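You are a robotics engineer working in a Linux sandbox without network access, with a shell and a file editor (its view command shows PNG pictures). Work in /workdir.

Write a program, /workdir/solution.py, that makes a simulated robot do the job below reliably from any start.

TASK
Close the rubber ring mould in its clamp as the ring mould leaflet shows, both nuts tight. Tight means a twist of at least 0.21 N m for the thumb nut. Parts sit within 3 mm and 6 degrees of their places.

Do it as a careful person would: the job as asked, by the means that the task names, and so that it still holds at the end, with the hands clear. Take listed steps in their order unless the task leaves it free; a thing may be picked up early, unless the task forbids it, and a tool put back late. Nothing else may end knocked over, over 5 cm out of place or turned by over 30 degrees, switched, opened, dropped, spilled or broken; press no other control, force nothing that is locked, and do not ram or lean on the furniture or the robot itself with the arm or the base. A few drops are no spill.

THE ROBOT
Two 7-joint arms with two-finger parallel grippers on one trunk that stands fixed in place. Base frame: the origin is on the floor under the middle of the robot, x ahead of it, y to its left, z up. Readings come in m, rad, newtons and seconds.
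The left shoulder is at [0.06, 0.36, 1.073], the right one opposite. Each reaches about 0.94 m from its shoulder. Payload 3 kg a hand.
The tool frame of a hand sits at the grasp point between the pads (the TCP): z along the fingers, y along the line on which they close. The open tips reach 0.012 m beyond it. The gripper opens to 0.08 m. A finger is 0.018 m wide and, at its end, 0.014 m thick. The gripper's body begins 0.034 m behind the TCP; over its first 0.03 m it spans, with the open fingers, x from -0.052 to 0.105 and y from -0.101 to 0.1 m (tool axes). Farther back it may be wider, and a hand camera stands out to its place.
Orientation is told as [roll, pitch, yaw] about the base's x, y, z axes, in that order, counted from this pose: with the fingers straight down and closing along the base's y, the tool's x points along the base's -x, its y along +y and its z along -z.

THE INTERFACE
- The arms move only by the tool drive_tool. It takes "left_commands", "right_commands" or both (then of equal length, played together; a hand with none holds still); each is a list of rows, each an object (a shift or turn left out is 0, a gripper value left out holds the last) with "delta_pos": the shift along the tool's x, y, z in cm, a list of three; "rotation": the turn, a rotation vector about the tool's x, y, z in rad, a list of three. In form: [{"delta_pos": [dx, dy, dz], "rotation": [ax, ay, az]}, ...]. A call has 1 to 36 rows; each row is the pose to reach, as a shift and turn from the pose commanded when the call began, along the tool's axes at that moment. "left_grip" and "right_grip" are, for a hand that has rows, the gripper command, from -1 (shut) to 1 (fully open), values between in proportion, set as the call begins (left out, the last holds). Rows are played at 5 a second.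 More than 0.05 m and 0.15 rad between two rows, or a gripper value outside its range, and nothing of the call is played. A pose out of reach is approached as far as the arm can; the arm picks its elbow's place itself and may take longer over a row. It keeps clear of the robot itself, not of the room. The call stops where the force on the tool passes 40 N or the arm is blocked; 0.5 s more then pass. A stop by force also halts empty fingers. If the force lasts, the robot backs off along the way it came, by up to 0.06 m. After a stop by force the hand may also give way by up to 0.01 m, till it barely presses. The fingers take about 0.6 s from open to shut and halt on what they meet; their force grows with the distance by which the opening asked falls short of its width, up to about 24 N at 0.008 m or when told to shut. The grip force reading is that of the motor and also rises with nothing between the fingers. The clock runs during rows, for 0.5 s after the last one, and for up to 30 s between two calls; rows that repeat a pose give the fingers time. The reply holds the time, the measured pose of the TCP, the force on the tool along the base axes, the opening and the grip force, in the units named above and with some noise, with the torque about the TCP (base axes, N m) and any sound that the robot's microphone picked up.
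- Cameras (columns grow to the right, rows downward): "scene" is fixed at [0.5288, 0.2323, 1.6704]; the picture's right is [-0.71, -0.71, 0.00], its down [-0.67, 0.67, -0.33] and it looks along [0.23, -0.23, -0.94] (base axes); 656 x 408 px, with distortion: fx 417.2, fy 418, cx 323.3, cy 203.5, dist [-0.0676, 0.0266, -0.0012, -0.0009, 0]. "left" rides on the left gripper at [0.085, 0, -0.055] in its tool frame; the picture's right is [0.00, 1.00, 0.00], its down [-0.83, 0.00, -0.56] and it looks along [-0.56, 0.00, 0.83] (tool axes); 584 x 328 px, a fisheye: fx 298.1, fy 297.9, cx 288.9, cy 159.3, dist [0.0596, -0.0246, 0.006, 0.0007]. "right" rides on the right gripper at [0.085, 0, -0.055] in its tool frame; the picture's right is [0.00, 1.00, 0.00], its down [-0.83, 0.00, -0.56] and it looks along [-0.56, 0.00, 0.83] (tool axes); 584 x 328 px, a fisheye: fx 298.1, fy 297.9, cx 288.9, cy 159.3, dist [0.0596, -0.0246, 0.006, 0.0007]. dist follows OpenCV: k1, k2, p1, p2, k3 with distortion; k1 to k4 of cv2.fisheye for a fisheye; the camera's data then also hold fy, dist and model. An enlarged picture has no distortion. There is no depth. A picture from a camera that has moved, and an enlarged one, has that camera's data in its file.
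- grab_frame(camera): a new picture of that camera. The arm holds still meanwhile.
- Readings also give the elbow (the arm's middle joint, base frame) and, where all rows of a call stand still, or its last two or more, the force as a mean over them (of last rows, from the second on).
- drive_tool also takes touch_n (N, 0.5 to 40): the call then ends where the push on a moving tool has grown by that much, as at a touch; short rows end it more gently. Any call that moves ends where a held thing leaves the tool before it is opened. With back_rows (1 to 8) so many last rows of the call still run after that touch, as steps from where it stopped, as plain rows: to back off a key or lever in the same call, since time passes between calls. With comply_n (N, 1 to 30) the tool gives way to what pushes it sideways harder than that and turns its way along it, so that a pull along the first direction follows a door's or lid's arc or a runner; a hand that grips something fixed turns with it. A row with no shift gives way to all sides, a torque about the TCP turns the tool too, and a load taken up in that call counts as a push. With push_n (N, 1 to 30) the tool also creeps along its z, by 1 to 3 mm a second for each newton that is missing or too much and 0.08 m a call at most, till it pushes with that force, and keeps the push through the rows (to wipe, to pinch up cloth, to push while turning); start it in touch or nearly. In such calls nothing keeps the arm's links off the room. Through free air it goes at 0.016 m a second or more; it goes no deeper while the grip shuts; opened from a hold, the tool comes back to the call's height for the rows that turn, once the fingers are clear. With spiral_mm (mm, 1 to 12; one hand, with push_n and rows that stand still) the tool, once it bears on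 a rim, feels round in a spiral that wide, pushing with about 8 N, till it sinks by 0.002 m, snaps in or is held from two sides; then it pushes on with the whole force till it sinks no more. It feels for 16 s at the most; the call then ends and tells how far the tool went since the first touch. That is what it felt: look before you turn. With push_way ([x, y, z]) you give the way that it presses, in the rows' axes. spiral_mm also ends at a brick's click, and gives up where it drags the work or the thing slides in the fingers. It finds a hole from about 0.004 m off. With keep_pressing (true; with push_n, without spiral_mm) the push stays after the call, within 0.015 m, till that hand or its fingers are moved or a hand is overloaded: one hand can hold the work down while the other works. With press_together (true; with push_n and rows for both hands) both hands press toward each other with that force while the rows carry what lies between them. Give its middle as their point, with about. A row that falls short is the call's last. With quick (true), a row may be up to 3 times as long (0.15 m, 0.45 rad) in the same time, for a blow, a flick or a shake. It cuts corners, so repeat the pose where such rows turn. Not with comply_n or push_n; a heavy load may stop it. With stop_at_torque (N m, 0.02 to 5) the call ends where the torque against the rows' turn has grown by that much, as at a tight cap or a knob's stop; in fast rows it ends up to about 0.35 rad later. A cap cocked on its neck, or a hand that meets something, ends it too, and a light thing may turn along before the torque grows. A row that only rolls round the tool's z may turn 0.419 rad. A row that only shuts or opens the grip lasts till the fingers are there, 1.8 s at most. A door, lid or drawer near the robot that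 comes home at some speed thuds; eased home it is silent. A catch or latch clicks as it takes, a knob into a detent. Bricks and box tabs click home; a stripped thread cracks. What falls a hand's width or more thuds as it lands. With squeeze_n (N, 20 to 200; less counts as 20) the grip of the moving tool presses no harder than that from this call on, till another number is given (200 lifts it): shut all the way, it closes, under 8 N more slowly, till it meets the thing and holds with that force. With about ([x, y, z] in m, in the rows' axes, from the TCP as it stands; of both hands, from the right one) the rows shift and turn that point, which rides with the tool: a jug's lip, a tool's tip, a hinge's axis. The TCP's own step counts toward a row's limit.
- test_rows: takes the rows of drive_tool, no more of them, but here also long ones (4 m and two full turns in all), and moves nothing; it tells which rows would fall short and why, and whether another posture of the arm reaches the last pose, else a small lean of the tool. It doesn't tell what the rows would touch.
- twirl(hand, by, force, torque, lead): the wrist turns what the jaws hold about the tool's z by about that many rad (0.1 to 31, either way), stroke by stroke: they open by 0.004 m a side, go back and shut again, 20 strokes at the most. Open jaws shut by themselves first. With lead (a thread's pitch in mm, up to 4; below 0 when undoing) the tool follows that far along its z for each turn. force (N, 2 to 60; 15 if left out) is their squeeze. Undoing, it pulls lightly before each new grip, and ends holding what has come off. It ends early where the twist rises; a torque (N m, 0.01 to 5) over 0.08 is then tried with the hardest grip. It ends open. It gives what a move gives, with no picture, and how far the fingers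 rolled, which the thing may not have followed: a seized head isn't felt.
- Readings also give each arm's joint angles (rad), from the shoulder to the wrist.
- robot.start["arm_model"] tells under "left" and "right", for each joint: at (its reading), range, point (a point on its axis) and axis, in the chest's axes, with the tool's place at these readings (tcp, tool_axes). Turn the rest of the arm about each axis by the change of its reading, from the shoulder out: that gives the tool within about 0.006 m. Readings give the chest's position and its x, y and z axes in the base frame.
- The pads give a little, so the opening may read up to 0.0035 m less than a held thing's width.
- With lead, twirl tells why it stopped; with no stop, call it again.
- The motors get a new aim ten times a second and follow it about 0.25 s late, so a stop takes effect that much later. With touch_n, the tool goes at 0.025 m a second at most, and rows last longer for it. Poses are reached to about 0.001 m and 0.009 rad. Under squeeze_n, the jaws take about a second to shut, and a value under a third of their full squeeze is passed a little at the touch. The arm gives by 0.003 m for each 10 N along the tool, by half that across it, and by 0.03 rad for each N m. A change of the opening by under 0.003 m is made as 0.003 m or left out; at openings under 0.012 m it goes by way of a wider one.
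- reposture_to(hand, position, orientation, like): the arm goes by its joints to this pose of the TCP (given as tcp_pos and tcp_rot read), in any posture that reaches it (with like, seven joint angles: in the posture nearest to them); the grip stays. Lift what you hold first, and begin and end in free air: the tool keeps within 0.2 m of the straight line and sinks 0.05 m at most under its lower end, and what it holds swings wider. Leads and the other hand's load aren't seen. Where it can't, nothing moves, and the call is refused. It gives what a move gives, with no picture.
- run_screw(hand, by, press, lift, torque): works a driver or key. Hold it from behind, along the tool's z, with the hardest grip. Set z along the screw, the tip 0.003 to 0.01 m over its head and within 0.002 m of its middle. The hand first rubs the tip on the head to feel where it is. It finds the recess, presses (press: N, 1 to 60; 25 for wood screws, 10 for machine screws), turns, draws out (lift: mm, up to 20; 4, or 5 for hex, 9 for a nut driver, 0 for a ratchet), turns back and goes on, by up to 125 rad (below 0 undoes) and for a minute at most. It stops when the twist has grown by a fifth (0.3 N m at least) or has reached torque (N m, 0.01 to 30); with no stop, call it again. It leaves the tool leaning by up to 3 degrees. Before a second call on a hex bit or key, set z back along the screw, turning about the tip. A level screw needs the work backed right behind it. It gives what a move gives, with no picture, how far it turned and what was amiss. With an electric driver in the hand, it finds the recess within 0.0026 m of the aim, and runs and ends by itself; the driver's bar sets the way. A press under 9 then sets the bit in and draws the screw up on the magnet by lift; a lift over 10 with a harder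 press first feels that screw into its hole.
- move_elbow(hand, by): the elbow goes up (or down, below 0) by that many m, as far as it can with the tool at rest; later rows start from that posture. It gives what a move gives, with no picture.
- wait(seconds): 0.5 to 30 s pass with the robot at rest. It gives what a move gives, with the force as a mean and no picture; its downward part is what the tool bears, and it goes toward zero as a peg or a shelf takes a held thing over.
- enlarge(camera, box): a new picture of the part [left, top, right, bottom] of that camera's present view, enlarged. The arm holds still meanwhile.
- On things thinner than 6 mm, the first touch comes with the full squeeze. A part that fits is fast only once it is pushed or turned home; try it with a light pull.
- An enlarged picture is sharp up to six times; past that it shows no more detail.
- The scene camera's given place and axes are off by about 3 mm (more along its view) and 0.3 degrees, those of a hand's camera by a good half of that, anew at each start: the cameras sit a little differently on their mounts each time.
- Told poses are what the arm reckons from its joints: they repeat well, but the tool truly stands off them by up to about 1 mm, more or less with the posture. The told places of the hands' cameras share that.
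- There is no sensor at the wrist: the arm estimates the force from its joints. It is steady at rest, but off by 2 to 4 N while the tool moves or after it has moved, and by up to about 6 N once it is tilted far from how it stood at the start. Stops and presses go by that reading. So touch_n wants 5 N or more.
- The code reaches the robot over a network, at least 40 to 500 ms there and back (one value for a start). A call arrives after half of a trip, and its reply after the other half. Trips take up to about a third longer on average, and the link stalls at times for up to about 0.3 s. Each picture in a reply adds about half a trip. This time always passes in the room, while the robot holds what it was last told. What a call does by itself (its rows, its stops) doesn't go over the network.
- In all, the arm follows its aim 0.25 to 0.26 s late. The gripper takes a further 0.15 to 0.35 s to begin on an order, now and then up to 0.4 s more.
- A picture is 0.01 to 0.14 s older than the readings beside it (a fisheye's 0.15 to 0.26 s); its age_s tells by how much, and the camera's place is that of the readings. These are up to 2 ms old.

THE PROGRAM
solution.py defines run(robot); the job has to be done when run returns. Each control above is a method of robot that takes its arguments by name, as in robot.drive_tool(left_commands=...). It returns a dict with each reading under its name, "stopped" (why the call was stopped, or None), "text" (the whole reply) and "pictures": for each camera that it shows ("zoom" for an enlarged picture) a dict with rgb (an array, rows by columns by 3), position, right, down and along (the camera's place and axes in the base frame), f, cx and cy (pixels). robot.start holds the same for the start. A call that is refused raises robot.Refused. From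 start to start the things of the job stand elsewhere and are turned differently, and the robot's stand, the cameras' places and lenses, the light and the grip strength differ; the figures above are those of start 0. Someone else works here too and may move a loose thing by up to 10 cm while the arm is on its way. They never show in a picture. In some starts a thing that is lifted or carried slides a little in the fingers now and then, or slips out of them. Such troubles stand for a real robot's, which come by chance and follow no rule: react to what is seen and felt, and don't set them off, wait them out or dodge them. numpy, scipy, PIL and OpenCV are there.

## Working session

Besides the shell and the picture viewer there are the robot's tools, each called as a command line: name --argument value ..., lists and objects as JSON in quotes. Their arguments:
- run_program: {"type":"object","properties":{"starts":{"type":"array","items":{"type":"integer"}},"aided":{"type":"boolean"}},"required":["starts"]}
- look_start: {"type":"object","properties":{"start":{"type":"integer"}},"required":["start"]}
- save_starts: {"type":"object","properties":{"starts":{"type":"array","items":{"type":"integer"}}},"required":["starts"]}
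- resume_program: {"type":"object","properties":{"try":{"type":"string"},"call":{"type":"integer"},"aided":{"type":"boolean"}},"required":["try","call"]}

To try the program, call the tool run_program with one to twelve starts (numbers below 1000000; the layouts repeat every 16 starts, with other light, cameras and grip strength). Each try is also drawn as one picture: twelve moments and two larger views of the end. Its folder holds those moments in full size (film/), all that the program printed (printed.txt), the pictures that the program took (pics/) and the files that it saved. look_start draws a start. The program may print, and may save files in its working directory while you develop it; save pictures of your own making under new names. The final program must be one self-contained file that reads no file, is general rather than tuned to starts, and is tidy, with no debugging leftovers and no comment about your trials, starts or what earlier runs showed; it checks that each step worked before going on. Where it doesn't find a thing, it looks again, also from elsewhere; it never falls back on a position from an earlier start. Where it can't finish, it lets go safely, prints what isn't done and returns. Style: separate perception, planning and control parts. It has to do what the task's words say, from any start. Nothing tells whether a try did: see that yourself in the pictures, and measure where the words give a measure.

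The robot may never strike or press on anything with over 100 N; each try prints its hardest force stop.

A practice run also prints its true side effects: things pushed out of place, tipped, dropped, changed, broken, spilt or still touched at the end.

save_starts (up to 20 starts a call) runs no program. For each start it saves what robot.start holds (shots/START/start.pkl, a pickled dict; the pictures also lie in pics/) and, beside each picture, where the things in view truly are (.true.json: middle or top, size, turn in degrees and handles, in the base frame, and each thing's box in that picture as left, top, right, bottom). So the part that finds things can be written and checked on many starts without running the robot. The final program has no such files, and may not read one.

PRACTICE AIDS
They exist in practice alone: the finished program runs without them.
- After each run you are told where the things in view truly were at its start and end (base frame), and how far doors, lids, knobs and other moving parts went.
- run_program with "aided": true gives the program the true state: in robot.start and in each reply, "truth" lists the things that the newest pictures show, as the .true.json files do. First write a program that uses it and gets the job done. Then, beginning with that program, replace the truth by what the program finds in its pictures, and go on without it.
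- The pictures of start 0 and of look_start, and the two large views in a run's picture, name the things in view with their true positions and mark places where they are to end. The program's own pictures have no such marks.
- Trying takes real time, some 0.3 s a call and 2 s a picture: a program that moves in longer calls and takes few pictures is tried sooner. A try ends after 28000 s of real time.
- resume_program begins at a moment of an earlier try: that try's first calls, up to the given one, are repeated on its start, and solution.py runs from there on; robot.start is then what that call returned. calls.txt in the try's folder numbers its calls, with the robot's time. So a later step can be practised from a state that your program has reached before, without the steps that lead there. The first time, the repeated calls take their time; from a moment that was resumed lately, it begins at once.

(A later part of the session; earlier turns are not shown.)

```bash
cd /workdir && sed -n 1,300p src/47_plan.py
```

```text
FINGER_GAP = 4 * MM
HOVER = 45 * MM
TIP_HEIGHTS = {CLAMP: 13.5 * MM, YELLOW: 6 * MM, PINK: 2.5 * MM, PLATE: 2 * MM, STOUT: 10 * MM, SLIM: 10 * MM,
               NUT: 4 * MM, BUSH: 21 * MM}
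GRIP_OFFSETS = {CLAMP: (9 * MM,), YELLOW: (0.0, 6 * MM, -6 * MM), PINK: (0.0, 6 * MM, -6 * MM), PLATE: (0.0, 6 * MM, -6 * MM)}
TILTS = (0.0, -0.2, 0.2, -0.35, 0.35, -0.5, -0.65)
TIPPING_TILTS = ((-0.87, 0.51), (0.51, -0.87))
RIGHT_ANGLE_TILTS = ((0.51, 0.51 - np.pi / 2),)
STEADY_TILTS = tuple(zip(TILTS, TILTS))
DRAG_HEIGHTS = (2 * MM, BASE_TOP + 2 * MM, RIB_TOP + 2 * MM)


@lru_cache
def hand_skin(opening):
    """Points on the hand in the tool's frame; all but the fingers are drawn a little too large."""
    fingers = [solid.skin(5 * MM) for solid in hand_solids(opening) if all(solid is not part for part in HAND_BODY)]
    return np.concatenate(fingers + [solid.grown(3 * MM).skin(9 * MM) for solid in HAND_BODY + [HAND_CAMERA]])


class Terrain:
    """The height of all that stands on the table, widened by a tight, a fair and a wide margin."""

    def __init__(self, scene, without=()):
        heights = np.zeros(Grid.SHAPE, np.float32)
        skins = [transform(pose, solid.skin(1.0)) for solids, pose in scene.bodies(without) for solid in solids]
        for skin in sorted(skins, key=lambda points: points[:, 2].max()):
            Grid.paint(heights, skin, float(skin[:, 2].max() - scene.table))
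        self.heights, self.table = np.maximum(heights, scene.clutter), scene.table
        self.room = Grid.depth_inside((self.heights == 0) & scene.bare)
        sunk = np.where(self.heights > 0, self.heights, np.float32(-3 * MM))
        self.levels = [cv2.dilate(sunk, cv2.getStructuringElement(cv2.MORPH_ELLIPSE, (size, size))) for size in (3, 7, 13)]

    def clearances(self, points):
        cells = Grid.cells(points)
        return np.array([(points[:, 2] - level[cells]).min() for level in self.levels]) - self.table

    def engulfs(self, points):
        return bool((points[..., 2] < self.table + self.heights[Grid.cells(points)]).any())

    def room_around(self, shape, pose):
        """How wide a strip of bare table would lie around the part at this pose."""
        return float(self.room[Grid.cells(transform(pose, shape.footprint))].min())


def pose_cost(reach, terrain, tool, skin):
    """Low for an upright pose well within reach and clear of everything, infinite for one that cannot be taken."""
    slack, roll_slack, lean = reach.slack(tool), reach.roll_slack(tool), np.pi - lean_of(tool)
    if slack < 0 or roll_slack < 0 or (lean > 0.7 and reach.bend(tool) < 0.45):
        return np.inf
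    touching = terrain.clearances(transform(tool, skin)) < 0.5 * MM
    if touching[0]:
        return np.inf
    strain = 10 * max(0.0, 0.05 - slack) + 200 * max(0.0, 0.012 - slack) + 0.5 * max(0.0, 1 - roll_slack)
    return 1.5 * touching[1] + 0.5 * touching[2] + strain + lean


def route(reach, terrain, start, roll, goal, skin, step):
    """Poses that rise as far as needed, cross over all things, and come down on the goal."""
    for level in np.arange(min(start[2, 3], goal[2, 3]), terrain.table + 0.36, 10 * MM):
        first, last = (raised(pose, max(0.0, level - pose[2, 3])) for pose in (start, goal))
        if all(terrain.clearances(transform(pose, skin))[2] > 10 * MM for pose in [first] + reach.path(first, roll, last, 12 * MM, 0.1)):
            corners = [start, first, last, goal]
            return [pose for a, b in zip(corners, corners[1:]) if not np.allclose(a, b) for pose in reach.path(a, roll, b, step)]
    return reach.path(start, roll, goal, step)


def sweep(start, end):
    """Flat poses, in small steps, along which a thing slides from start to end."""
    shift, turn = end[:3, 3] - start[:3, 3], wrapped(yaw_of(end) - yaw_of(start))
    count = int(max(np.linalg.norm(shift) / (4 * MM), abs(turn) / 0.05)) + 1
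    return [shifted(start, share * shift) @ flat_pose(yaw=share * turn) for share in np.linspace(0, 1, count + 1)[1:]]


@dataclass
class Place:
    """Where a part is to go: a pose on a host, or on the table. It may first catch as high as entry above it.

    It may be let go as high as loose_fit, to settle by its weight, or as high as push_fit, to be pressed in from above.
    """

    offset: np.ndarray
    host: Thing = None
    entry: float = 0.0
    loose_fit: float = 0.0
    push_fit: float = 0.0

    @property
    def pose(self):
        return self.offset if self.host is None else self.host.pose @ self.offset


@dataclass
class Move:
    """One pick and place, or a slide along the table; grip is the tool's pose in the part's frame."""

    side: str
    thing: Thing
    grip: np.ndarray
    place: Place
    cost: float
    slides: bool = False

    @property
    def shape(self):
        return as_gripped(self.thing.shape, self.grip)

    @property
    def tools(self):
        return [self.thing.pose @ self.grip, self.place.pose @ self.grip]


@dataclass
class Drag:
    """The fingertips are set down behind a thing, at the tool pose start, and draw it along the table by shift."""

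    side: str
    thing: Thing
    start: np.ndarray
    opening: float
    shift: np.ndarray
    cost: float

    @property
    def tools(self):
        return [self.start]


@dataclass
class Turn:
    """A part's turn in the job as foreseen: its place, what will stand around then, and the move that does it."""

    thing: Thing
    place: Place
    terrain: Terrain
    move: Move


def assembly_steps(scene):
    """The parts and their places, in the leaflet's order."""
    sunk = HALF_HEIGHT - BORE_DEPTH
    return [(scene.yellow, Place(flat_pose(z=BASE_TOP), scene.clamp, RIB_TOP - BASE_TOP)),
            (scene.stout, Place(flat_pose(*STOUT_BORE, sunk), scene.yellow, BORE_DEPTH)),
            (scene.slim, Place(flat_pose(*SLIM_BORE, sunk), scene.yellow, BORE_DEPTH)),
            (scene.pink, Place(flat_pose(z=HALF_HEIGHT), scene.yellow, STOUT.height - BORE_DEPTH)),
            (scene.plate, Place(flat_pose(z=PLATE_TOP - PLATE_HEIGHT), scene.clamp, STUD_TOP - PLATE_TOP + PLATE_HEIGHT, loose_fit=20 * MM)),
            *[(nut, Place(flat_pose(*stud, THREAD_START), scene.clamp, STUD_TOP - THREAD_START)) for nut, stud in zip(scene.nuts, STUDS)],
            (scene.bush, Place(flat_pose(*SPRUE, HALF_HEIGHT + PLATE_HEIGHT - STEM_LENGTH), scene.pink, STEM_LENGTH, push_fit=9 * MM))]


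def tool_height(tips, tilt):
    """How high the TCP is when the lowest corner of the tilted fingers is at the height tips."""
    return tips + FINGER_TIP * np.cos(tilt) + 9.5 * MM * abs(np.sin(tilt))


def grip_pose(shape, yaw, tilt=0.0, offset=0.0):
    return flat_pose(yaw=yaw) @ make_pose((-offset, 0, tool_height(TIP_HEIGHTS[shape], tilt)), tool_axes(0.0, tilt))


def pressing_pose(axes, point):
    """The tool pose with these axes at which the lowest part of the shut fingertips lies on the point."""
    lowest = np.array([9 * MM * np.clip(-10 * axes[2, 0], -1, 1), 0.0, FINGER_TIP])
    return make_pose(point - axes @ lowest, axes)


def as_gripped(shape, grip):
    """The shape with the width that it has between the fingers: a toppled part may be taken by its ends."""
    span = np.ptp(corners_of((shape.solids, inverse(grip)))[:, 1])
    return replace(shape, width=span, soft=False) if span > shape.width + 2 * MM and shape is not CLAMP else shape


def opening_for(shape):
    return min(shape.width + 2 * FINGER_GAP, FULL_OPENING)


def grip_yaws(shape):
    if shape.is_round:
        return ALL_YAWS
    return ALL_YAWS[1::2] if shape is NUT else (0.0, np.pi)


def righting_tilts(thing):
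    """The tool's tilts before and after it tips a toppled part; onto a narrow foot it has to be a full quarter turn."""
    onto_narrow_foot = thing.shape is BUSH if thing.lies else thing.shape.soft
    return RIGHT_ANGLE_TILTS if onto_narrow_foot else TIPPING_TILTS


def holds_on(thing, tipping):
    """Where the fingers may take a part however it lies: (cost, heading, point of its underside).

    To be tipped it is taken near the end that is to come up; only to be carried, also farther in or by both its ends.
    """
    shape, axis = thing.shape, thing.pose[:3, 2]
    middle, lying = thing.middle, thing.lies
    upward, depth = (unit(UP - axis[2] * axis), shape.width / 2) if lying else (np.sign(axis[2]) * axis, shape.height / 2)
    if not lying and shape.period < np.pi:
        turns, insets = grip_yaws(shape), (4.5 * MM,)
    elif tipping:
        turns, insets = (0.0,) if lying and not shape.reversible else (0.0, np.pi), (4.5 * MM,)
    else:
        turns, insets = np.arange(4) * np.pi / 2, (shape.width / 2, 12 * MM, 4.5 * MM)
    for turn, inset in itertools.product(turns, insets):
        heading = thing.heading + turn
        ahead = unit(np.cross(rotation(UP * heading)[:, 1], upward))
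        outward = ((corners_of((shape.solids, thing.pose)) - middle) @ ahead).max() - inset
        yield 60 * abs(inset - insets[0]), heading, middle + outward * ahead - depth * upward


def dragging_tools(skin):
    """Ways to set the fingers down behind a part that is to go against the x of its skin's frame: (cost, tool, opening).

    They stand apart, side by side, or, less steadily, shut and turned any way.
    """
    rear = skin[skin[:, 0] > skin[:, 0].max() - 5 * MM]
    spread = round(float(np.clip(np.ptp(skin[:, 1]) - 21 * MM, 0.0, 0.06)), 3)
    stances = [(0.0, yaw, spread, 0.0) for yaw in (0.0, np.pi)]
    stances += [(1.5 + 2 * abs(np.sin(2 * yaw)) + 200 * abs(aside), yaw, 0.0, aside)
                for yaw in ALL_YAWS[::2] for aside in {0.0, spread / 4, -spread / 4}]
    for (awkward, yaw, opening, aside), tilt, tips in itertools.product(stances, (*TILTS, 0.5), DRAG_HEIGHTS):
        axes = tool_axes(yaw, tilt)
        tool = make_pose((0, aside, tool_height(tips, tilt)) - FINGER_TIP * axes[:, 2] * (1, 1, 0), axes)
        hand = transform(tool, hand_skin(opening))
        front = hand[hand[:, 2] < rear[:, 2].max() + 2 * MM, 0].min(initial=0.0)
        if front > -25 * MM and tips + 4 * MM < rear[np.abs(rear[:, 1] - aside) < opening / 2 + 7 * MM, 2].max(initial=0.0):
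            yield awkward + 2 * abs(tilt) + 20 * tips, flat_pose(rear[:, 0].max() + FINGER_GAP - front) @ tool, opening


def cheapest(moves, among=None):
    """The cheapest of the first so many moves that are possible, or None."""
    possible = (move for move in moves if np.isfinite(move.cost))
    return min(itertools.islice(possible, among), key=lambda move: move.cost, default=None)


class Planner:
    """Chooses hands, grips, free spots and viewpoints."""

    def __init__(self, scene, reaches):
        self.scene, self.reaches = scene, reaches
        self.failures = []

    def note_failure(self, side, tools):
        """Remember tool poses at which something went wrong, so that other ways are preferred."""
        self.failures += [(side, tool) for tool in tools]

    def cost(self, side, terrain, tool, opening):
        failed = sum(other == side and is_near(tool, pose, 5 * MM, 0.15) for other, pose in self.failures)
        return pose_cost(self.reaches[side], terrain, tool, hand_skin(opening)) + 0.6 * failed

    def handiest(self, tools, terrain, opening, aim, favoured=None):
        """The hand and the tool pose that cost least, earlier poses being preferred."""
        options = [(self.cost(side, terrain, tool, opening) + 0.005 * rank + 0.15 * (side != favoured), side, rank)
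                   for rank, tool in enumerate(tools) for side in self.reaches]
        cost, side, rank = min(options, default=(np.inf, None, None))
        if not np.isfinite(cost):
            raise Trouble(f"{aim} is out of reach")
        return side, tools[rank]

    def grip_costs(self, side, terrain, shape, pose, yaws, tilt, offset):
        costs = {yaw: self.cost(side, terrain, pose @ grip_pose(shape, yaw, tilt, offset), opening_for(shape)) for yaw in yaws}
        return {yaw: cost for yaw, cost in costs.items() if np.isfinite(cost)}

    def move_to(self, thing, place, terrain):
        """The best single pick and place that takes the thing there, or None."""
        shape = thing.shape
        any_turn = shape.period < np.pi
        tilts = TILTS[:1] if shape is NUT and place.host else TILTS
        best = None
        for tilt, offset, side in itertools.product(tilts, GRIP_OFFSETS.get(shape, (0.0,)), self.reaches):
            base = (6 if any_turn else 12) * abs(tilt) + 50 * abs(offset)
            if best and base >= best.cost:
                continue
            picks = self.grip_costs(side, terrain, shape, thing.pose, grip_yaws(shape), tilt, offset)
            puts = picks and self.grip_costs(side, terrain, shape, place.pose, ALL_YAWS if any_turn else (0.0, np.pi), tilt, offset)
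            for (pick_yaw, pick_cost), (put_yaw, put_cost) in itertools.product(picks.items(), puts.items()):
                if any_turn or abs(wrapped(put_yaw - pick_yaw, shape.period)) < 0.01:
                    turn = abs(wrapped(yaw_of(place.pose) + put_yaw - yaw_of(thing.pose) - pick_yaw))
                    cost = base + pick_cost + put_cost + 0.1 * turn
                    if best is None or cost < best.cost:
                        turned = replace(place, offset=place.offset @ flat_pose(yaw=put_yaw - pick_yaw))
                        best = Move(side, thing, grip_pose(shape, pick_yaw, tilt, offset), turned, cost)
        return best

    def foresee(self):
        """Play the rest of the job through; returns each remaining part's turn."""
        turns = []
        with self.scene.supposing():
            for thing, place in assembly_steps(self.scene):
                if thing not in self.scene.mounted:
                    terrain = Terrain(self.scene, [thing])
                    fixed = replace(place, host=Thing(place.host.shape, place.host.pose))
                    turns.append(Turn(thing, fixed, terrain, self.move_to(thing, place, terrain) if thing.stands else None))
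                    thing.pose = place.pose
                    self.scene.mounted.append(thing)
        return turns

    def onward_cost(self, turn, pose):
        """How hard it is to go on with the part from this pose: to its place or, if it has toppled, a quarter turn up."""
        thing = Thing(turn.thing.shape, pose)
        if thing.stands:
            thing.pose = flat_pose(*pose[:2, 3], self.scene.table, yaw_of(pose))
            return move.cost if (move := self.move_to(thing, turn.place, turn.terrain)) else np.inf
```

```bash
cd /workdir && sed -n 301,540p src/47_plan.py; cat src/48_views.py
```

```text
        return grips[0][0] if (grips := self.free_grips(thing, turn.terrain, righting_tilts(thing))) else np.inf

    def pick_cost(self, thing, terrain):
        """How hard it is to pick the part up at all."""
        if thing.stands:
            return move.cost if (move := self.move_to(thing, Place(thing.pose), terrain)) else np.inf
        return grips[0][0] if (grips := self.free_grips(thing, terrain, STEADY_TILTS)) else np.inf

    def free_spots(self, thing, terrain, turns, wanted):
        """Wanted poses on bare table, the nearest and roomiest first and no two alike, with their costs."""
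        spots = []
        for shift in itertools.product(np.arange(-0.3, 0.301, 0.015), repeat=2):
            position = np.append(thing.position[:2] + shift, self.scene.table)
            if terrain.room[Grid.cells(position)] > thing.shape.width / 2 + 12 * MM:
                for turn in turns:
                    pose = flat_pose(*position, yaw_of(thing.pose) + turn)
                    room = terrain.room_around(thing.shape, pose)
                    if room > 12 * MM:
                        spots.append((15 * np.hypot(*shift) + 0.5 * abs(turn) + 50 * max(0.0, 0.03 - room), turn, pose))
        given = []
        for cost, turn, pose in sorted(spots, key=lambda spot: spot[0]):
            if all(turn != other or np.linalg.norm(pose[:3, 3] - near) > 0.025 for other, near in given) and wanted(pose):
                given.append((turn, pose[:3, 3]))
                yield cost, pose

    def best_spot_move(self, thing, turns, wanted, cost_after):
        """The best of the first few moves of the thing to a free spot that let the job go on, or None."""
        terrain = Terrain(self.scene, self.scene.carried_with(thing))
        moves = []
        if self.move_to(thing, Place(thing.pose), terrain):
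            for cost, pose in itertools.islice(self.free_spots(thing, terrain, turns, wanted), 300):
                move = self.move_to(thing, Place(pose), terrain)
                if move and np.isfinite(total := cost + move.cost + cost_after(move)):
                    moves.append(replace(move, cost=total))
                if len(moves) == 14:
                    break
        return cheapest(moves)

    def upright_slacks(self, position):
        tool = make_pose(position + UP * 16 * MM, FINGERS_DOWN)
        return np.array([reach.slack(tool) for reach in self.reaches.values()])

    def move_aside(self, turn, wanted=lambda position: True):
        """A move to a free spot from which the part can go straight to its place in its turn, or None."""
        def suits(pose):
            return wanted(pose[:3, 3]) and (self.upright_slacks(pose[:3, 3])[able] > 0.02).any()

        able = self.upright_slacks(turn.place.pose[:3, 3]) > 0
        turns = (0.0,) if turn.thing.shape.period < np.pi else np.arange(-3, 5) * np.pi / 4
        return self.best_spot_move(turn.thing, turns, suits, lambda move: self.onward_cost(turn, move.place.pose))

    def drag_ends(self, turn, terrain, solid_ground, flat, way):
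        """Shifts along the way that leave the part, lying flat, where it can be gripped, each with the cost of going on."""
        shape = turn.thing.shape
        core = transform(turn.thing.pose, shape.padded(-3.5 * MM)[0].skin(4 * MM))
        shoved = False
        for shift in np.outer(np.arange(10, 200, 10) * MM, way):
            if solid_ground.engulfs(core + 1.1 * shift):
                return
            shoved |= terrain.engulfs(core + shift)
            if (room := terrain.room_around(shape, end := shifted(flat, shift))) > 6 * MM:
                onward = min(self.onward_cost(turn, end), 4 + self.pick_cost(Thing(shape, end), terrain))
                yield onward + 20 * np.linalg.norm(shift) + 50 * max(0.0, 0.02 - room) + 8 * shoved, shift

    def drags_by(self, thing, terrain, frame, onward, shift):
        """Drags of the thing by a shift against the frame's x, the handiest first."""
        skin = transform(inverse(frame) @ thing.pose, np.concatenate([solid.skin(4 * MM) for solid in thing.shape.solids]))
        stages = np.linspace(0, 1.1, int(np.linalg.norm(shift) / (8 * MM)) + 2)[:, None] * shift
        for (awkward, tool, opening), side in itertools.product(sorted(dragging_tools(skin), key=lambda way: way[0]), self.reaches):
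            costs = list(itertools.takewhile(np.isfinite, (self.cost(side, terrain, shifted(frame @ tool, stage), opening) for stage in stages)))
            if len(costs) == len(stages):
                yield Drag(side, thing, frame @ tool, opening, shift, onward + awkward + max(costs))

    def drag_clear(self, turn):
        """A drag that brings a part out to where it can be gripped, and off whatever it leans on; or None.

        Small parts may be shoved along if there is no other way.
        """
        thing, drags = turn.thing, []
        small = [part for part in self.scene.loose if part.shape.width <= NUT.width]
        terrain, solid_ground = Terrain(self.scene, [thing]), Terrain(self.scene, [thing, *small])
        flat = flat_pose(*thing.middle[:2], self.scene.table, thing.heading)
        for frame in (flat @ flat_pose(yaw=yaw) for yaw in ALL_YAWS[::3 if thing in small else 6]):
            ends = [end for end in self.drag_ends(turn, terrain, solid_ground, flat, -frame[:3, 0]) if np.isfinite(end[0])]
            for onward, shift in ends[:1] + sorted(ends[1:], key=lambda end: end[0])[:1]:
                drags += itertools.islice(self.drags_by(thing, terrain, frame, onward, shift), 20)
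        return cheapest(drags)

    def free_grips(self, thing, terrain, tilts):
        """Grips on a part however it lies, with the first of two tilts; the best first: (cost, side, grip, later tilt)."""
        top, grips = corners_of((thing.shape.solids, thing.pose))[:, 2].max(), []
        for (awkward, heading, spot), (tilt, later), turn in itertools.product(holds_on(thing, tilts is not STEADY_TILTS), tilts, (0.0, np.pi)):
            height = max(max(spot[2], self.scene.table) + tool_height(2 * MM, tilt), top - 20 * MM)
            tool = make_pose((*spot[:2], height), tool_axes(heading + turn, tilt))
            gripped = as_gripped(thing.shape, grip := inverse(thing.pose) @ tool)
            if (tilt == later or (tilt > later) == (turn > 0)) and gripped.width < FULL_OPENING - FINGER_GAP:
                grips += [(awkward + self.cost(side, terrain, tool, opening_for(gripped)), side, grip, later) for side in self.reaches]
        return sorted((grip for grip in grips if np.isfinite(grip[0])), key=lambda grip: grip[0])

    def free_moves(self, thing, terrain, tilts):
        """Moves of a part, however it lies, to roomy spots, with the tool going from the first of two tilts to the second."""
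        grips = self.free_grips(thing, terrain, tilts)[:3]
        spots = self.free_spots(thing, terrain, (0.0,), lambda pose: terrain.room_around(thing.shape, pose) > 25 * MM
                                and self.upright_slacks(pose[:3, 3]).max() > 0.05) if grips else ()
        for (spot_cost, spot), (grip_cost, side, grip, tilt) in itertools.product(itertools.islice(spots, 40), grips):
            opening, load = opening_for(as_gripped(thing.shape, grip)), corners_of((thing.shape.solids, inverse(grip)))
            crowding = 25 * max(0.0, 0.17 - np.linalg.norm(spot[:2, 3] - self.scene.clamp.position[:2]))
            for yaw in ALL_YAWS:
                tool = make_pose(spot[:3, 3], tool_axes(yaw, tilt))
                tool = raised(tool, max(self.scene.table - transform(tool, load)[:, 2].min(), tool_height(1.5 * MM, tilt)))
                if terrain.room[Grid.cells(transform(tool, load))].min() > 10 * MM:
                    cost = 0.3 * spot_cost + grip_cost + crowding + self.cost(side, terrain, tool, opening)
                    yield Move(side, thing, grip, Place(tool @ inverse(grip)), cost)

    def carry_clear(self, turn):
        """A move by any grip that brings a part out to where the job can go on with it, or None."""
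        moves = (replace(move, cost=move.cost + self.onward_cost(turn, move.place.pose))
                 for move in self.free_moves(turn.thing, turn.terrain, STEADY_TILTS) if np.isfinite(move.cost))
        return cheapest(moves, among=60)

    def neighbour_aside(self, thing, turns):
        """A move that takes the nearest loose part away from the thing, or None."""
        near = [turn for turn in turns if turn.thing.stands and thing.gap_to(turn.thing.position) < 0.05]
        moves = (self.move_aside(turn, lambda position: thing.gap_to(position) > 0.1)
                 for turn in sorted(near, key=lambda turn: thing.gap_to(turn.thing.position)))
        return next(filter(None, moves), None)

    def rescues(self, turn, later_turns):
        """Ways, the best first, to go on with a part that has toppled or is hemmed in; None for each that is not open."""
        thing = turn.thing
        if thing.shape is not PLATE:
            yield None if thing.stands else cheapest(self.free_moves(thing, turn.terrain, righting_tilts(thing)))
            yield self.carry_clear(turn)
        yield self.neighbour_aside(thing, later_turns)
        yield self.drag_clear(turn)
        yield self.clamp_out_of_way(thing)

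    def stands_in_another(self, thing):
        return any(other.pose is not None and other.shape.width > thing.shape.width and other.gap_to(thing.position) < 0
                   for other in self.scene.loose)

    def studs_workable(self, pose, margin):
        """Whether an upright tool reaches both studs and can turn right round on them."""
        sweep = np.concatenate([transform(grip_pose(NUT, yaw), hand_skin(0.04))[::3] for yaw in ALL_YAWS])
        seats = [transform(pose, (*stud, PLATE_TOP)) for stud in STUDS]
        return (all(self.upright_slacks(seat).max() > margin for seat in seats)
                and all((sweep[:, 2] + PLATE_TOP - self.scene.clutter[Grid.cells(sweep + seat)]).min() > 3 * margin for seat in seats))

    def nut_grip(self, nut, favoured):
        """The hand and its upright pose for turning a nut on its stud."""
        terrain, pose = Terrain(self.scene, [nut]), flat_pose(*nut.position, yaw_of(nut.pose))
        inward = heading_of(self.scene.clamp.position - nut.position) - yaw_of(pose)
        options = [(cost + 0.3 * (side != favoured) + 0.2 * abs(wrapped(yaw - inward)), side, yaw) for side in self.reaches
                   for yaw, cost in self.grip_costs(side, terrain, NUT, pose, grip_yaws(NUT), 0.0, 0.0).items()]
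        if not options:
            raise Trouble("a nut is out of reach")
        _, side, yaw = min(options)
        return side, pose @ grip_pose(NUT, yaw)

    def push_at(self, thing, spot, favoured):
        """A hand, and its most upright pose with the shut fingertips on a spot of a mounted part."""
        tools = [pressing_pose(tool_axes(yaw, tilt), spot) for tilt in TILTS for yaw in ALL_YAWS]
        return self.handiest(tools, Terrain(self.scene, [thing]), 0.0, f"the {thing.name}", favoured)

    def job_cost(self, clamp_move):
        with self.scene.supposing():
            self.scene.move_stack(clamp_move.place.pose)
            return sum(min(turn.move.cost, 8.0) if turn.move else 8.0 for turn in self.foresee())

    def best_clamp_move(self, cost_after):
        """The clamp is heavy for the fingers: it is slid if there is a free way, with little turning, and only otherwise lifted."""
        clamp, terrain = self.scene.clamp, Terrain(self.scene, self.scene.stack)

        def has_free_way(end):
            return all(terrain.room_around(CLAMP, pose) > 3 * MM for pose in sweep(clamp.pose, end)[2:])

        def sliding_cost(move):
            tools = (pose @ move.grip for pose in sweep(clamp.pose, move.place.pose))
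            free = has_free_way(move.place.pose) and all(np.isfinite(self.cost(move.side, terrain, tool, CLAMP.width)) for tool in tools)
            return cost_after(move) + 8 * abs(wrapped(yaw_of(move.place.pose) - yaw_of(clamp.pose))) if free else np.inf

        for margin in (16 * MM, 10 * MM):
            slides = [self.best_spot_move(clamp, {turn, -turn}, lambda pose: self.studs_workable(pose, margin) and has_free_way(pose), sliding_cost)
                      for turn in (0.0, 0.45, 0.9, 1.35)]
            if any(slides):
                return replace(min(filter(None, slides), key=lambda move: move.cost), slides=True)
        return self.best_spot_move(clamp, np.arange(-3, 4) * 0.45, lambda pose: self.studs_workable(pose, 13 * MM), cost_after)

    def clamp_out_of_way(self, thing):
        """A move of the clamp that lets a hand get at a part beside it, or None."""
        def cost_after(move):
            with self.scene.supposing():
                self.scene.move_stack(move.place.pose)
                return 2 * self.pick_cost(thing, Terrain(self.scene, [thing]))

        now, without = (self.pick_cost(thing, Terrain(self.scene, [thing, *absent])) for absent in ((), self.scene.stack))
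        hemmed_in = np.isinf(now) and np.isfinite(without) and self.scene.clamp.gap_to(thing.position) > 0
        return self.best_clamp_move(cost_after) if hemmed_in else None

    def clamp_move(self):
        """A move of the clamp to where its nuts can be turned; None if it stands so already."""
        if self.studs_workable(self.scene.clamp.pose, (2 if self.scene.mounted else 7) * MM):
            return None
        move = self.best_clamp_move(self.job_cost)
        if move is None and not self.studs_workable(self.scene.clamp.pose, 0.0):
            raise Trouble("there is no spot at which the clamp's nuts can be turned")
        return move

    def next_move(self):
        """What to do next: make room for a part that could not be taken in its turn, or else mount the next one."""
        turns = self.foresee()
        for turn in turns:
            if turn.thing.stands and (turn.move is None or self.stands_in_another(turn.thing)):
                move = self.move_aside(turn) or (self.drag_clear(turn) if turn.thing.shape is PLATE else None)
                if move:
                    return move
        thing = turns[0].thing
        if thing.pose is None:
            raise Trouble(f"the {thing.name} was not found")
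        move = turns[0].move or next(filter(None, self.rescues(turns[0], turns[1:])), None)
        if move is None:
            raise Trouble(f"the {thing.name} cannot be brought to its place")
        return move

    def bare_spot(self):
        """A hand, and its pose with the fingertips on bare table near the clamp."""
        terrain = Terrain(self.scene)
        spots = [Grid.place(cell) for cell in 10 * np.argwhere(terrain.room[::10, ::10] > 30 * MM)]
        spots = sorted(spots, key=lambda spot: np.linalg.norm(spot - self.scene.clamp.position[:2]))[:150]
        tools = [flat_pose(*spot, self.scene.table + FINGER_TIP) @ make_pose(axes=FINGERS_DOWN) for spot in spots]
        return self.handiest(tools, terrain, 0.02, "the bare table")


class Viewpoints:
    """Tool poses from which one hand's camera sees what is needed."""

    SURVEY_ROUNDS = ([(0.52, 0.16, 0.0, -0.48), (0.76, 0.16, 0.0, -0.30)],
                     [(0.86, 0.04, 0.0, -0.05), (0.60, 0.34, 0.0, -0.45), (0.60, -0.05, -0.5, -0.35)])

    def __init__(self, reach, camera_on_tool):
        self.reach, self.camera_on_tool = reach, camera_on_tool

    def aimed_at(self, target, distance, yaw, tilt=0.0):
        axes = tool_axes(yaw, tilt)
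        return make_pose(target - axes @ transform(self.camera_on_tool, (0, 0, distance)), axes)

    def usable(self, tool, terrain, skin):
        return (self.reach.slack(tool) > 8 * MM and self.reach.roll_slack(tool) > 0
                and terrain.clearances(transform(tool, skin))[2] > 10 * MM)

    def survey(self, round_number, height):
        outward = np.sign(self.reach.shoulder[1])
        tools = [self.aimed_at(np.array([x, outward * y, height - 0.43]), 0.44, outward * yaw, tilt)
                 for x, y, yaw, tilt in self.SURVEY_ROUNDS[round_number]]
        return [tool for tool in tools if self.reach.allows(tool)]

    def all_round(self, target, distance, terrain):
        """Views of the target from all sides, in the order of the wrist's roll."""
        ahead = heading_of(target - self.reach.shoulder)
        rolls = np.linspace(self.reach.roll_range[0] + 0.55, self.reach.roll_range[1] - 0.55, 4)
        tools = [self.aimed_at(target, distance, ahead + roll) for roll in rolls]
        tools.insert(2, self.aimed_at(target, distance + 0.05, ahead + rolls.mean(), -0.45))
        return [tool for tool in tools if self.usable(tool, terrain, hand_skin(FULL_OPENING))]

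    def facing(self, target, normal, terrain):
        """A view down onto the target from the side of the normal, or from the arm's own side; None if there is none."""
        ahead = heading_of(target - self.reach.shoulder if normal is None else -normal)
        tools = (self.aimed_at(target, 0.21, ahead + turn, tilt) for turn in (0, 0.4, -0.4, 0.7, -0.7) for tilt in (0.1, -0.1))
        return next((tool for tool in tools if self.usable(tool, terrain, hand_skin(FULL_OPENING))), None)

    def of_stack(self, scene, over, terrain, skin, blockers):
        """Near the tool pose over, the one that shows most of the stack past the hand and what it holds."""
        def worth(tool):
            view = View.imagined(tool @ self.camera_on_tool, [(solids, tool @ pose) for solids, pose in blockers])
            shown = len(visible_edges(view, shape, scene.clamp.pose, ()))
            return np.log(shown + 1) - 3 * np.linalg.norm(tool[:3, 3] - over[:3, 3])

        shape = scene.stack_shape()
        ahead, aside = (unit(over[:3, axis] * (1, 1, 0)) for axis in (0, 1))
        tools = [shifted(over, -back * ahead + side * aside + up * UP) for back in (0.0, 0.03, 0.06)
                 for side in (0.0, 0.06, -0.06, 0.11, -0.11) for up in (0.05, 0.08, 0.11)]
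        return max((tool for tool in tools if self.usable(tool, terrain, skin)), key=worth, default=raised(over, 0.08))
```

```bash
cd /workdir && cat src/50_hand.py; sed -n 1,200p src/60_job.py
```

```text
# ======================================================================================
# Control
# ======================================================================================

class Lost(Trouble):
    """Something is not where it was thought to be."""


class Outdated(Trouble):
    """A plan no longer suits what is seen."""


class FellShort(Trouble):
    """An arm could not take a pose."""


def camera_pose(picture):
    axes = Rotation.from_matrix(np.array([picture["right"], picture["down"], picture["along"]]).T).as_matrix()
    return make_pose(picture["position"], axes)


def grip_command(opening):
    return 2 * opening / FULL_OPENING - 1


class Hand:
    """One arm with its gripper and its camera."""

    ROWS_PER_CALL, REST_ROWS = 34, 2
    TOUCH, LIGHT_SQUEEZE, HARD_SQUEEZE = 7.0, 15.0, 60.0

    def __init__(self, robot, side):
        self.robot, self.side, self.reading = robot, side, robot.start
        self.reach = Reach(robot.start["arm_model"][side], np.array(robot.start["chest position"]))
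        self.lens = robot.start["pictures"][side]
        self.camera_on_tool = inverse(self.pose) @ camera_pose(self.lens)
        self.viewpoints = Viewpoints(self.reach, self.camera_on_tool)
        self.mount_error = np.eye(4)
        self.load, self.load_pose = None, None

    def read(self, name):
        return np.array(self.reading[f"{self.side}_{name}"])

    @property
    def pose(self):
        return make_pose(self.read("tcp_pos"), Rotation.from_euler("xyz", self.read("tcp_rot")).as_matrix() @ FINGERS_DOWN)

    @property
    def opening(self):
        return float(self.read("gripper_width"))

    @property
    def roll(self):
        return self.reach.roll_of_joint(self.read("joint angles")[6])

    @property
    def blockers(self):
        """The hand's solids and its load's, with their poses in the tool's frame."""
        return [(hand_solids(self.opening), np.eye(4))] + ([(self.load.solids, self.load_pose)] if self.load else [])

    @property
    def skin(self):
        load = [transform(self.load_pose, solid.skin(8 * MM)) for solid in self.load.solids] if self.load else []
        return np.concatenate([hand_skin(round(self.opening, 3))] + load)

    def holds(self, shape):
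        return -4.5 * MM < self.opening - shape.width < 2.5 * MM

    def path_to(self, goal, step):
        return self.reach.path(self.pose, self.roll, goal, step)

    def play(self, poses, grip=None, **options):
        """One call through the poses, which count from the measured pose; returns why it was stopped, or None."""
        steps = [inverse(self.pose) @ pose for pose in poses]
        rows = [{"delta_pos": (100 * step[:3, 3]).tolist(), "rotation": rotation_vector(step).tolist()} for step in steps]
        if grip is not None:
            options[f"{self.side}_grip"] = grip
        self.reading = self.robot.drive_tool(**{f"{self.side}_commands": rows}, **options)
        if self.load and not self.holds(self.load):
            self.load = None
            raise Lost("the part slipped out of the fingers")
        return self.reading["stopped"]

    def follow(self, poses, grip=None):
        """Go through the poses in free air and come to rest on the last."""
        for first in range(0, len(poses), self.ROWS_PER_CALL):
            stretch = poses[first:first + self.ROWS_PER_CALL]
            for _ in range(3):
                if self.play(stretch + [stretch[-1]] * self.REST_ROWS, grip):
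                    raise Lost(f"the {self.side} hand met something on its way")
                if self.is_at(stretch[-1], 3 * MM):
                    break
                stretch = self.path_to(stretch[-1], 0.03)[:self.ROWS_PER_CALL]
            if not self.is_at(stretch[-1], 5 * MM):
                raise FellShort(f"the {self.side} arm fell short of a pose")

    def is_at(self, pose, tolerance):
        return is_near(self.pose, pose, tolerance, 11 * tolerance)

    def straighten(self, goal, posture):
        """Go by the joints to an upright pose if the arm is not there yet or its elbow has wandered round."""
        if abs(self.read("joint angles")[2]) > 0.25 or not self.is_at(goal, 0.02):
            with suppress(self.robot.Refused):
                self.reading = self.robot.reposture_to(hand=self.side, position=goal[:3, 3].tolist(), orientation=[0.0, 0.0, 0.0], like=list(posture))

    def travel(self, goal, terrain, opening=None):
        skin = self.skin if opening is None else np.concatenate([self.skin, hand_skin(opening)])
        poses = route(self.reach, terrain, self.pose, self.roll, goal, skin, 0.03 if self.load else 0.042)
        self.follow(poses, None if opening is None else grip_command(opening))

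    def rise(self, height):
        """Go straight up by the height, or as far as the arm can."""
        with suppress(FellShort):
            self.follow(self.path_to(raised(self.pose, height), 0.015))

    def feel_down(self, start, depth, force=TOUCH, step=3 * MM, way=-UP):
        """Go to a pose nearby, and down from it by the depth until the force is felt; returns whether it was."""
        for _ in range(3):
            if not self.is_at(start, 1.2 * MM):
                self.follow(self.path_to(start, 0.015))
        count = int(np.clip(np.ceil(depth / step), 1, self.ROWS_PER_CALL))
        return bool(self.play([shifted(start, way * depth * (row + 1) / count) for row in range(count)], touch_n=force))

    def press(self, force, wiggle=0.0, shift=(0, 0, 0), **options):
        """Press straight down where the tool stands, if asked shifting it and working it so far to and fro."""
        steps = np.diag([wiggle, wiggle, 0, 0, 0, 0.025])[[5, 0, 1]] if wiggle else []
        middle = shifted(self.pose, shift)
        poses = [nudged(middle, sign * step) for step in steps for sign in (1, 1, -1, -1)]
        self.play(poses + [middle] * 5, push_n=force, push_way=(-UP @ self.pose[:3, :3]).tolist(), **options)

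    def move_fingers(self, opening):
        """Drive the fingers to the opening, and once more if a jolt has halted them."""
        if self.play([self.pose], grip_command(opening)):
            self.play([self.pose], grip_command(opening))

    def open_to(self, opening):
        """Open the fingers; a round load is first left to steady itself between them."""
        load, self.load = self.load, None
        if load and load.is_round:
            self.play([self.pose] * 12, grip_command(load.width + 2.2 * MM))
        self.move_fingers(opening)

    def grip(self, shape, load_pose):
        self.move_fingers(0.0)
        if not self.holds(shape):
            raise Lost(f"the fingers did not close on the {shape.name}")
        self.load, self.load_pose = shape.squeezed_to(self.opening), load_pose

    def twirl(self, angle, torque):
        """Turn a nut clockwise by the angle; returns whether the twist rose to the torque first."""
        squeeze = self.HARD_SQUEEZE if torque > 0.1 else self.LIGHT_SQUEEZE
        while angle > 0.15:
            self.reading = self.robot.twirl(hand=self.side, by=min(angle, 31.0), force=squeeze, torque=torque, lead=THREAD_PITCH / MM)
            reason = self.reading["stopped"]
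            if reason and "twist" in reason:
                return True
            if reason or self.reading["fingers rolled"] < 0.1:
                raise Trouble(f"a nut could not be turned ({reason})")
            angle -= self.reading["fingers rolled"]
        return False

    def look(self, points=None):
        """An undistorted picture that takes in the points, or as much as the lens does."""
        size = np.array(self.lens["rgb"].shape[1::-1])
        middle, half = size / 2, size[1] / 2
        if points is not None:
            local = transform(inverse(self.pose @ self.camera_on_tool), points)
            off_axis = np.arctan2(np.linalg.norm(local[:, :2], axis=1), local[:, 2])
            pixels = (self.lens["cx"], self.lens["cy"]) + self.lens["f"] * off_axis[:, None] * unit(local[:, :2])
            low, high = np.clip(pixels.min(0), 0, size), np.clip(pixels.max(0), 0, size)
            middle, half = (low + high) / 2, np.clip((high - low).max() / 2 + 14, size[0] / 12, half)
        corner = np.rint(np.clip(middle - half, 0, size - 2 * int(half))).astype(int)
        box = [*corner.tolist(), *(corner + 2 * int(half)).tolist()]
        picture = self.robot.enlarge(camera=self.side, box=box)["pictures"]["zoom"]
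        return View(picture, camera_pose(picture) @ self.mount_error, [(solids, self.pose @ pose) for solids, pose in self.blockers])

    def refit_load(self, view, others):
        """Measure how the load sits in the fingers, unless it is hidden; returns False if it is not there."""
        bare = copy.copy(view)
        bare.blockers = view.blockers[:1]
        if share_shown(bare, self.load, self.pose @ self.load_pose, others) < 0.12:
            return True
        pose, support = fit_held(bare, self.load, self.pose @ self.load_pose, self.pose[:3, :3], others)
        if support > FAIR_SUPPORT:
            self.load_pose = inverse(self.pose) @ pose
        return support > FAIR_SUPPORT


class Job:
    """Carries the steps out, looking before and checking after each."""

    TROUBLES_ALLOWED, MOVES_ALLOWED = 14, 24
    STAND_OFF, SAFE_HEIGHT = 5 * MM, STUD_TOP + 15 * MM
    SEATED, FULLY_SEATED, NUT_PLAY, PAD_GIVE = 2.8 * MM, 1.2 * MM, 0.7 * MM, 1.2 * MM
    LIGHT_PUSH, DRAGGING_FORCE, FIRM_PUSH = 9.0, 18.0, 30.0
    RUNNING_TORQUE, SNUG_TORQUE, LEAST_TORQUE, FULL_TORQUE = 0.08, 0.2, 0.32, 0.45
    REST_POSTURE = (-0.41, -0.5, 0.0, 2.5, 0.0, 1.1, -0.41)
    SIDE_STEPS = ((0, 0), (0.9, 0), (-0.9, 0), (0, 1.3), (0, -1.3), (1.8, 0), (-1.8, 0))

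    def __init__(self, robot):
        self.hands = {side: Hand(robot, side) for side in ("right", "left")}
        self.scene = Scene()
        self.planner = Planner(self.scene, {side: hand.reach for side, hand in self.hands.items()})
        self.working_side = self.picked_at = None
        self.calibrated = self.label_known = self.nuts_tight = False

    def terrain(self):
        return Terrain(self.scene)

    def park(self, hand):
        shoulder = hand.reach.shoulder
        rest = make_pose(shoulder + (0.32, 0.14 * np.sign(shoulder[1]), 0.0), FINGERS_DOWN)
        if hand.is_at(rest, 0.02):
            return
        try:
            self.fly(hand, rest)
        except FellShort:
            hand.rise(rest[2, 3] - hand.pose[2, 3])
        if hand.pose[2, 3] > rest[2, 3] - 0.12:
            hand.straighten(rest, self.REST_POSTURE)
        if not hand.is_at(rest, 0.02):
            raise FellShort(f"the {hand.side} arm does not get out of the way")

    def fly(self, hand, goal):
        if self.scene.clutter is None:
            hand.follow(hand.path_to(goal, 0.042), grip=1.0)
        else:
            hand.travel(goal, self.terrain(), FULL_OPENING)

    def take_hand(self, side):
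        for other in self.hands.values():
            if other.side != side:
                self.park(other)
        self.working_side = side
        return self.hands[side]

    # ---- looking ----

    def look_from(self, side, tools, points=None):
        hand, views = self.take_hand(side), []
        for tool in tools:
            self.fly(hand, tool)
            views.append(hand.look(points))
        return views

    def survey(self):
        """Look the table over with both hands, and again from elsewhere if something is not found."""
        views = []
        for hand in self.hands.values():
            if self.working_side:
                self.park(hand)
        for round_number in range(len(Viewpoints.SURVEY_ROUNDS)):
            for side, hand in self.hands.items():
                views += self.look_from(side, hand.viewpoints.survey(round_number, hand.reach.shoulder[2] + 0.097))
            missing = self.scene.survey(views)
            if not missing:
                return
        if self.scene.clamp in missing:
            raise Lost("the clamp was not found")

    def touch_table(self):
        """Feel how high the table is."""
        side, tool = self.planner.bare_spot()
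        hand = self.take_hand(side)
        hand.travel(raised(tool, 24 * MM), self.terrain(), 0.02)
        touched = hand.feel_down(hand.pose, 48 * MM)
        self.scene.set_table(hand.pose[2, 3] - FINGER_TIP)
        hand.rise(HOVER)
        if not touched:
            raise Lost("the table is not as high as it looked")

    def calibrate(self, hand):
        """Find how the camera sits on the hand from views all round one part."""
        scene, terrain = self.scene, self.terrain()
        rounds = {thing: hand.viewpoints.all_round(thing.position, 0.19, terrain) for thing in (scene.pink, scene.yellow, scene.plate)
                  if thing in scene.loose and thing.stands}
        thing = max(rounds, key=lambda thing: len(rounds[thing]) + 2 * min(hand.reach.slack(thing.pose @ grip_pose(PINK, 0)), 0.15), default=None)
        if thing is None or len(rounds[thing]) < 3:
            return
        hand.mount_error = np.eye(4)
        views = self.look_from(hand.side, rounds[thing], corners_of((thing.shape.solids, thing.pose)))
        others = scene.bodies_near(thing.position, [thing])
        resting = flat_pose(*thing.position[:2], scene.table, yaw_of(thing.pose))
        fits = [fit_mount(views, thing.shape, resting @ flat_pose(yaw=turn), others) for turn in look_alike_turns(thing.shape)]
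        error, pose, support = max(fits, key=lambda fit: fit[2])
        if support < CLEAR_SUPPORT or np.linalg.norm(error[:3, 3]) > 7 * MM:
            raise Lost(f"the views of the {thing.name} do not agree")
        hand.mount_error = error
        thing.pose = flat_pose(*pose[:2, 3], scene.table, yaw_of(pose))

    def calibrate_cameras(self):
        self.touch_table()
        for hand in sorted(self.hands.values(), key=lambda hand: hand.side != self.working_side):
            self.calibrate(hand)
        self.calibrated = True

    def bring_camera(self, target, normal=None):
        """Take the better placed camera to look at the target from the side of the normal; returns its hand, or None."""
        terrain = self.terrain()
        tools = {side: tool for side, hand in self.hands.items() if (tool := hand.viewpoints.facing(target, normal, terrain)) is not None}
        if not tools:
            return None
        side = max(tools, key=lambda side: self.hands[side].reach.slack(tools[side]) + 0.05 * (side == self.working_side))
        hand = self.take_hand(side)
        self.fly(hand, tools[side])
        return hand

    def look_at_stack(self, hand):
        view = hand.look(corners_of(*[(thing.shape.solids, thing.pose) for thing in self.scene.stack]))
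        if self.scene.plate in self.scene.mounted and self.scene.update_plate(view):
            raise Lost("the plate has moved on its studs")
        if not self.scene.update_stack(view):
            raise Lost("the clamp is not where it was")
        return view

    def look_for_brass(self, spot, suspect):
        """Look closely at a spot of the table; returns whether a brass part was found there."""
        hand = self.bring_camera(spot)
        surroundings = corners_of(([block(0.11, 0.11, 0.0, BUSH.height)], flat_pose(*spot[:2], self.scene.table)))
        return hand is not None and self.scene.identify(hand.look(surroundings), spot, suspect)

    def search_for(self, part):
        """Look from all sides at each spot where the part may be; returns whether it was found."""
        for spot in self.scene.likely_spots(part):
            terrain = self.terrain()
            rounds = {side: hand.viewpoints.all_round(spot, 0.24, terrain) for side, hand in self.hands.items()}
            side = max(rounds, key=lambda side: len(rounds[side]) - np.linalg.norm(spot - self.hands[side].reach.shoulder))
            if len(rounds[side]) > 1 and self.scene.find_astray(part, self.look_from(side, rounds[side]), spot):
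                return True
        return False

    def look_closer(self):
        """Look where the survey cannot tell: in the place of the next part, at toppled brass, and for parts gone astray."""
        scene = self.scene
        thing, place = next((step for step in assembly_steps(scene) if step[0] not in scene.mounted), (None, None))
        if thing and self.label_known and (hand := self.bring_camera(place.pose[:3, 3])):
            sighted = thing.pose
            if not scene.find_in_place(thing, place, self.look_at_stack(hand), self.SEATED):
                thing.pose = sighted
        for spot in next((scene.leads[part.shape] for part in scene.missing if part.shape.is_round), ()):
            for suspect in [part for part in scene.missing if part.shape.is_round][:1]:
                self.look_for_brass(spot, suspect)
        for part in scene.loose:
            if part.pose is None or part.lost_at is not None:
                self.search_for(part)

    def read_label(self):
        """Turn the clamp's frame so that the sprue comes to lie at the side with the label."""
        clamp, shares = self.scene.clamp, {}
        for side in (-1, 1):
            plain = any(share is not None and abs(share - 0.5) > 0.42 for share in shares.values())
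            if not plain and (hand := self.bring_camera(transform(clamp.pose, (0, side * 0.03, 6 * MM)), side * clamp.pose[:3, 1])):
                shares[side] = self.scene.label_share(self.look_at_stack(hand), side)
        if all(share is None for share in shares.values()):
            raise Lost("neither long side of the clamp could be seen")
        front, back = (0.55 if shares.get(side) is None else shares[side] for side in (-1, 1))
        if back > front:
            clamp.pose = clamp.pose @ flat_pose(yaw=np.pi)
        self.label_known = True

    def look_before_touching(self, hand, thing, tool, opening):
        """Hover over the tool pose and find the thing again; returns the tool pose to suit."""
        before, margin = thing.pose, 13 * MM if thing.shape.is_round else 4 * MM
        hand.travel(raised(tool, HOVER + (0.035 if thing is self.scene.clamp else 0.0)), self.terrain(), opening)
        if thing is self.scene.clamp:
            self.look_at_stack(hand)
        elif not self.scene.update_loose(thing, hand.look(corners_of((thing.shape.padded(margin), before)))):
            raise Lost(f"the {thing.name} is not where it was")
        if thing.pose is None or not is_near(thing.pose, before, 10 * MM, 0.3):
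            raise Outdated(f"the {thing.name} lies otherwise than was planned for")
        return thing.pose @ inverse(before) @ tool

    # ---- handling ----

    def come_down(self, hand, thing, tool):
        """Lower the fingers beside the thing, feeling for anything in the way."""
        height = max(thing.shape.height - (TIP_HEIGHTS[thing.shape] if thing.stands else 0.0), 6 * MM) + self.STAND_OFF
        way = unit(tool[2, 1] * tool[:3, 1] - UP)
        if hand.feel_down(shifted(tool, -height * way), height, way=way) and hand.pose[2, 3] - tool[2, 3] > 2 * MM:
            raise Lost(f"the fingers came down on something at the {thing.name}")

    def drag(self, drag):
        hand, thing = self.take_hand(drag.side), drag.thing
        self.come_down(hand, thing, self.look_before_touching(hand, thing, drag.start, drag.opening))
        hand.feel_down(hand.pose, np.linalg.norm(drag.shift) + FINGER_GAP, self.DRAGGING_FORCE, way=unit(drag.shift))
        hand.follow([shifted(hand.pose, -FINGER_GAP * unit(drag.shift))])
        hand.rise(HOVER)
        thing.pose = shifted(thing.pose, drag.shift)
```

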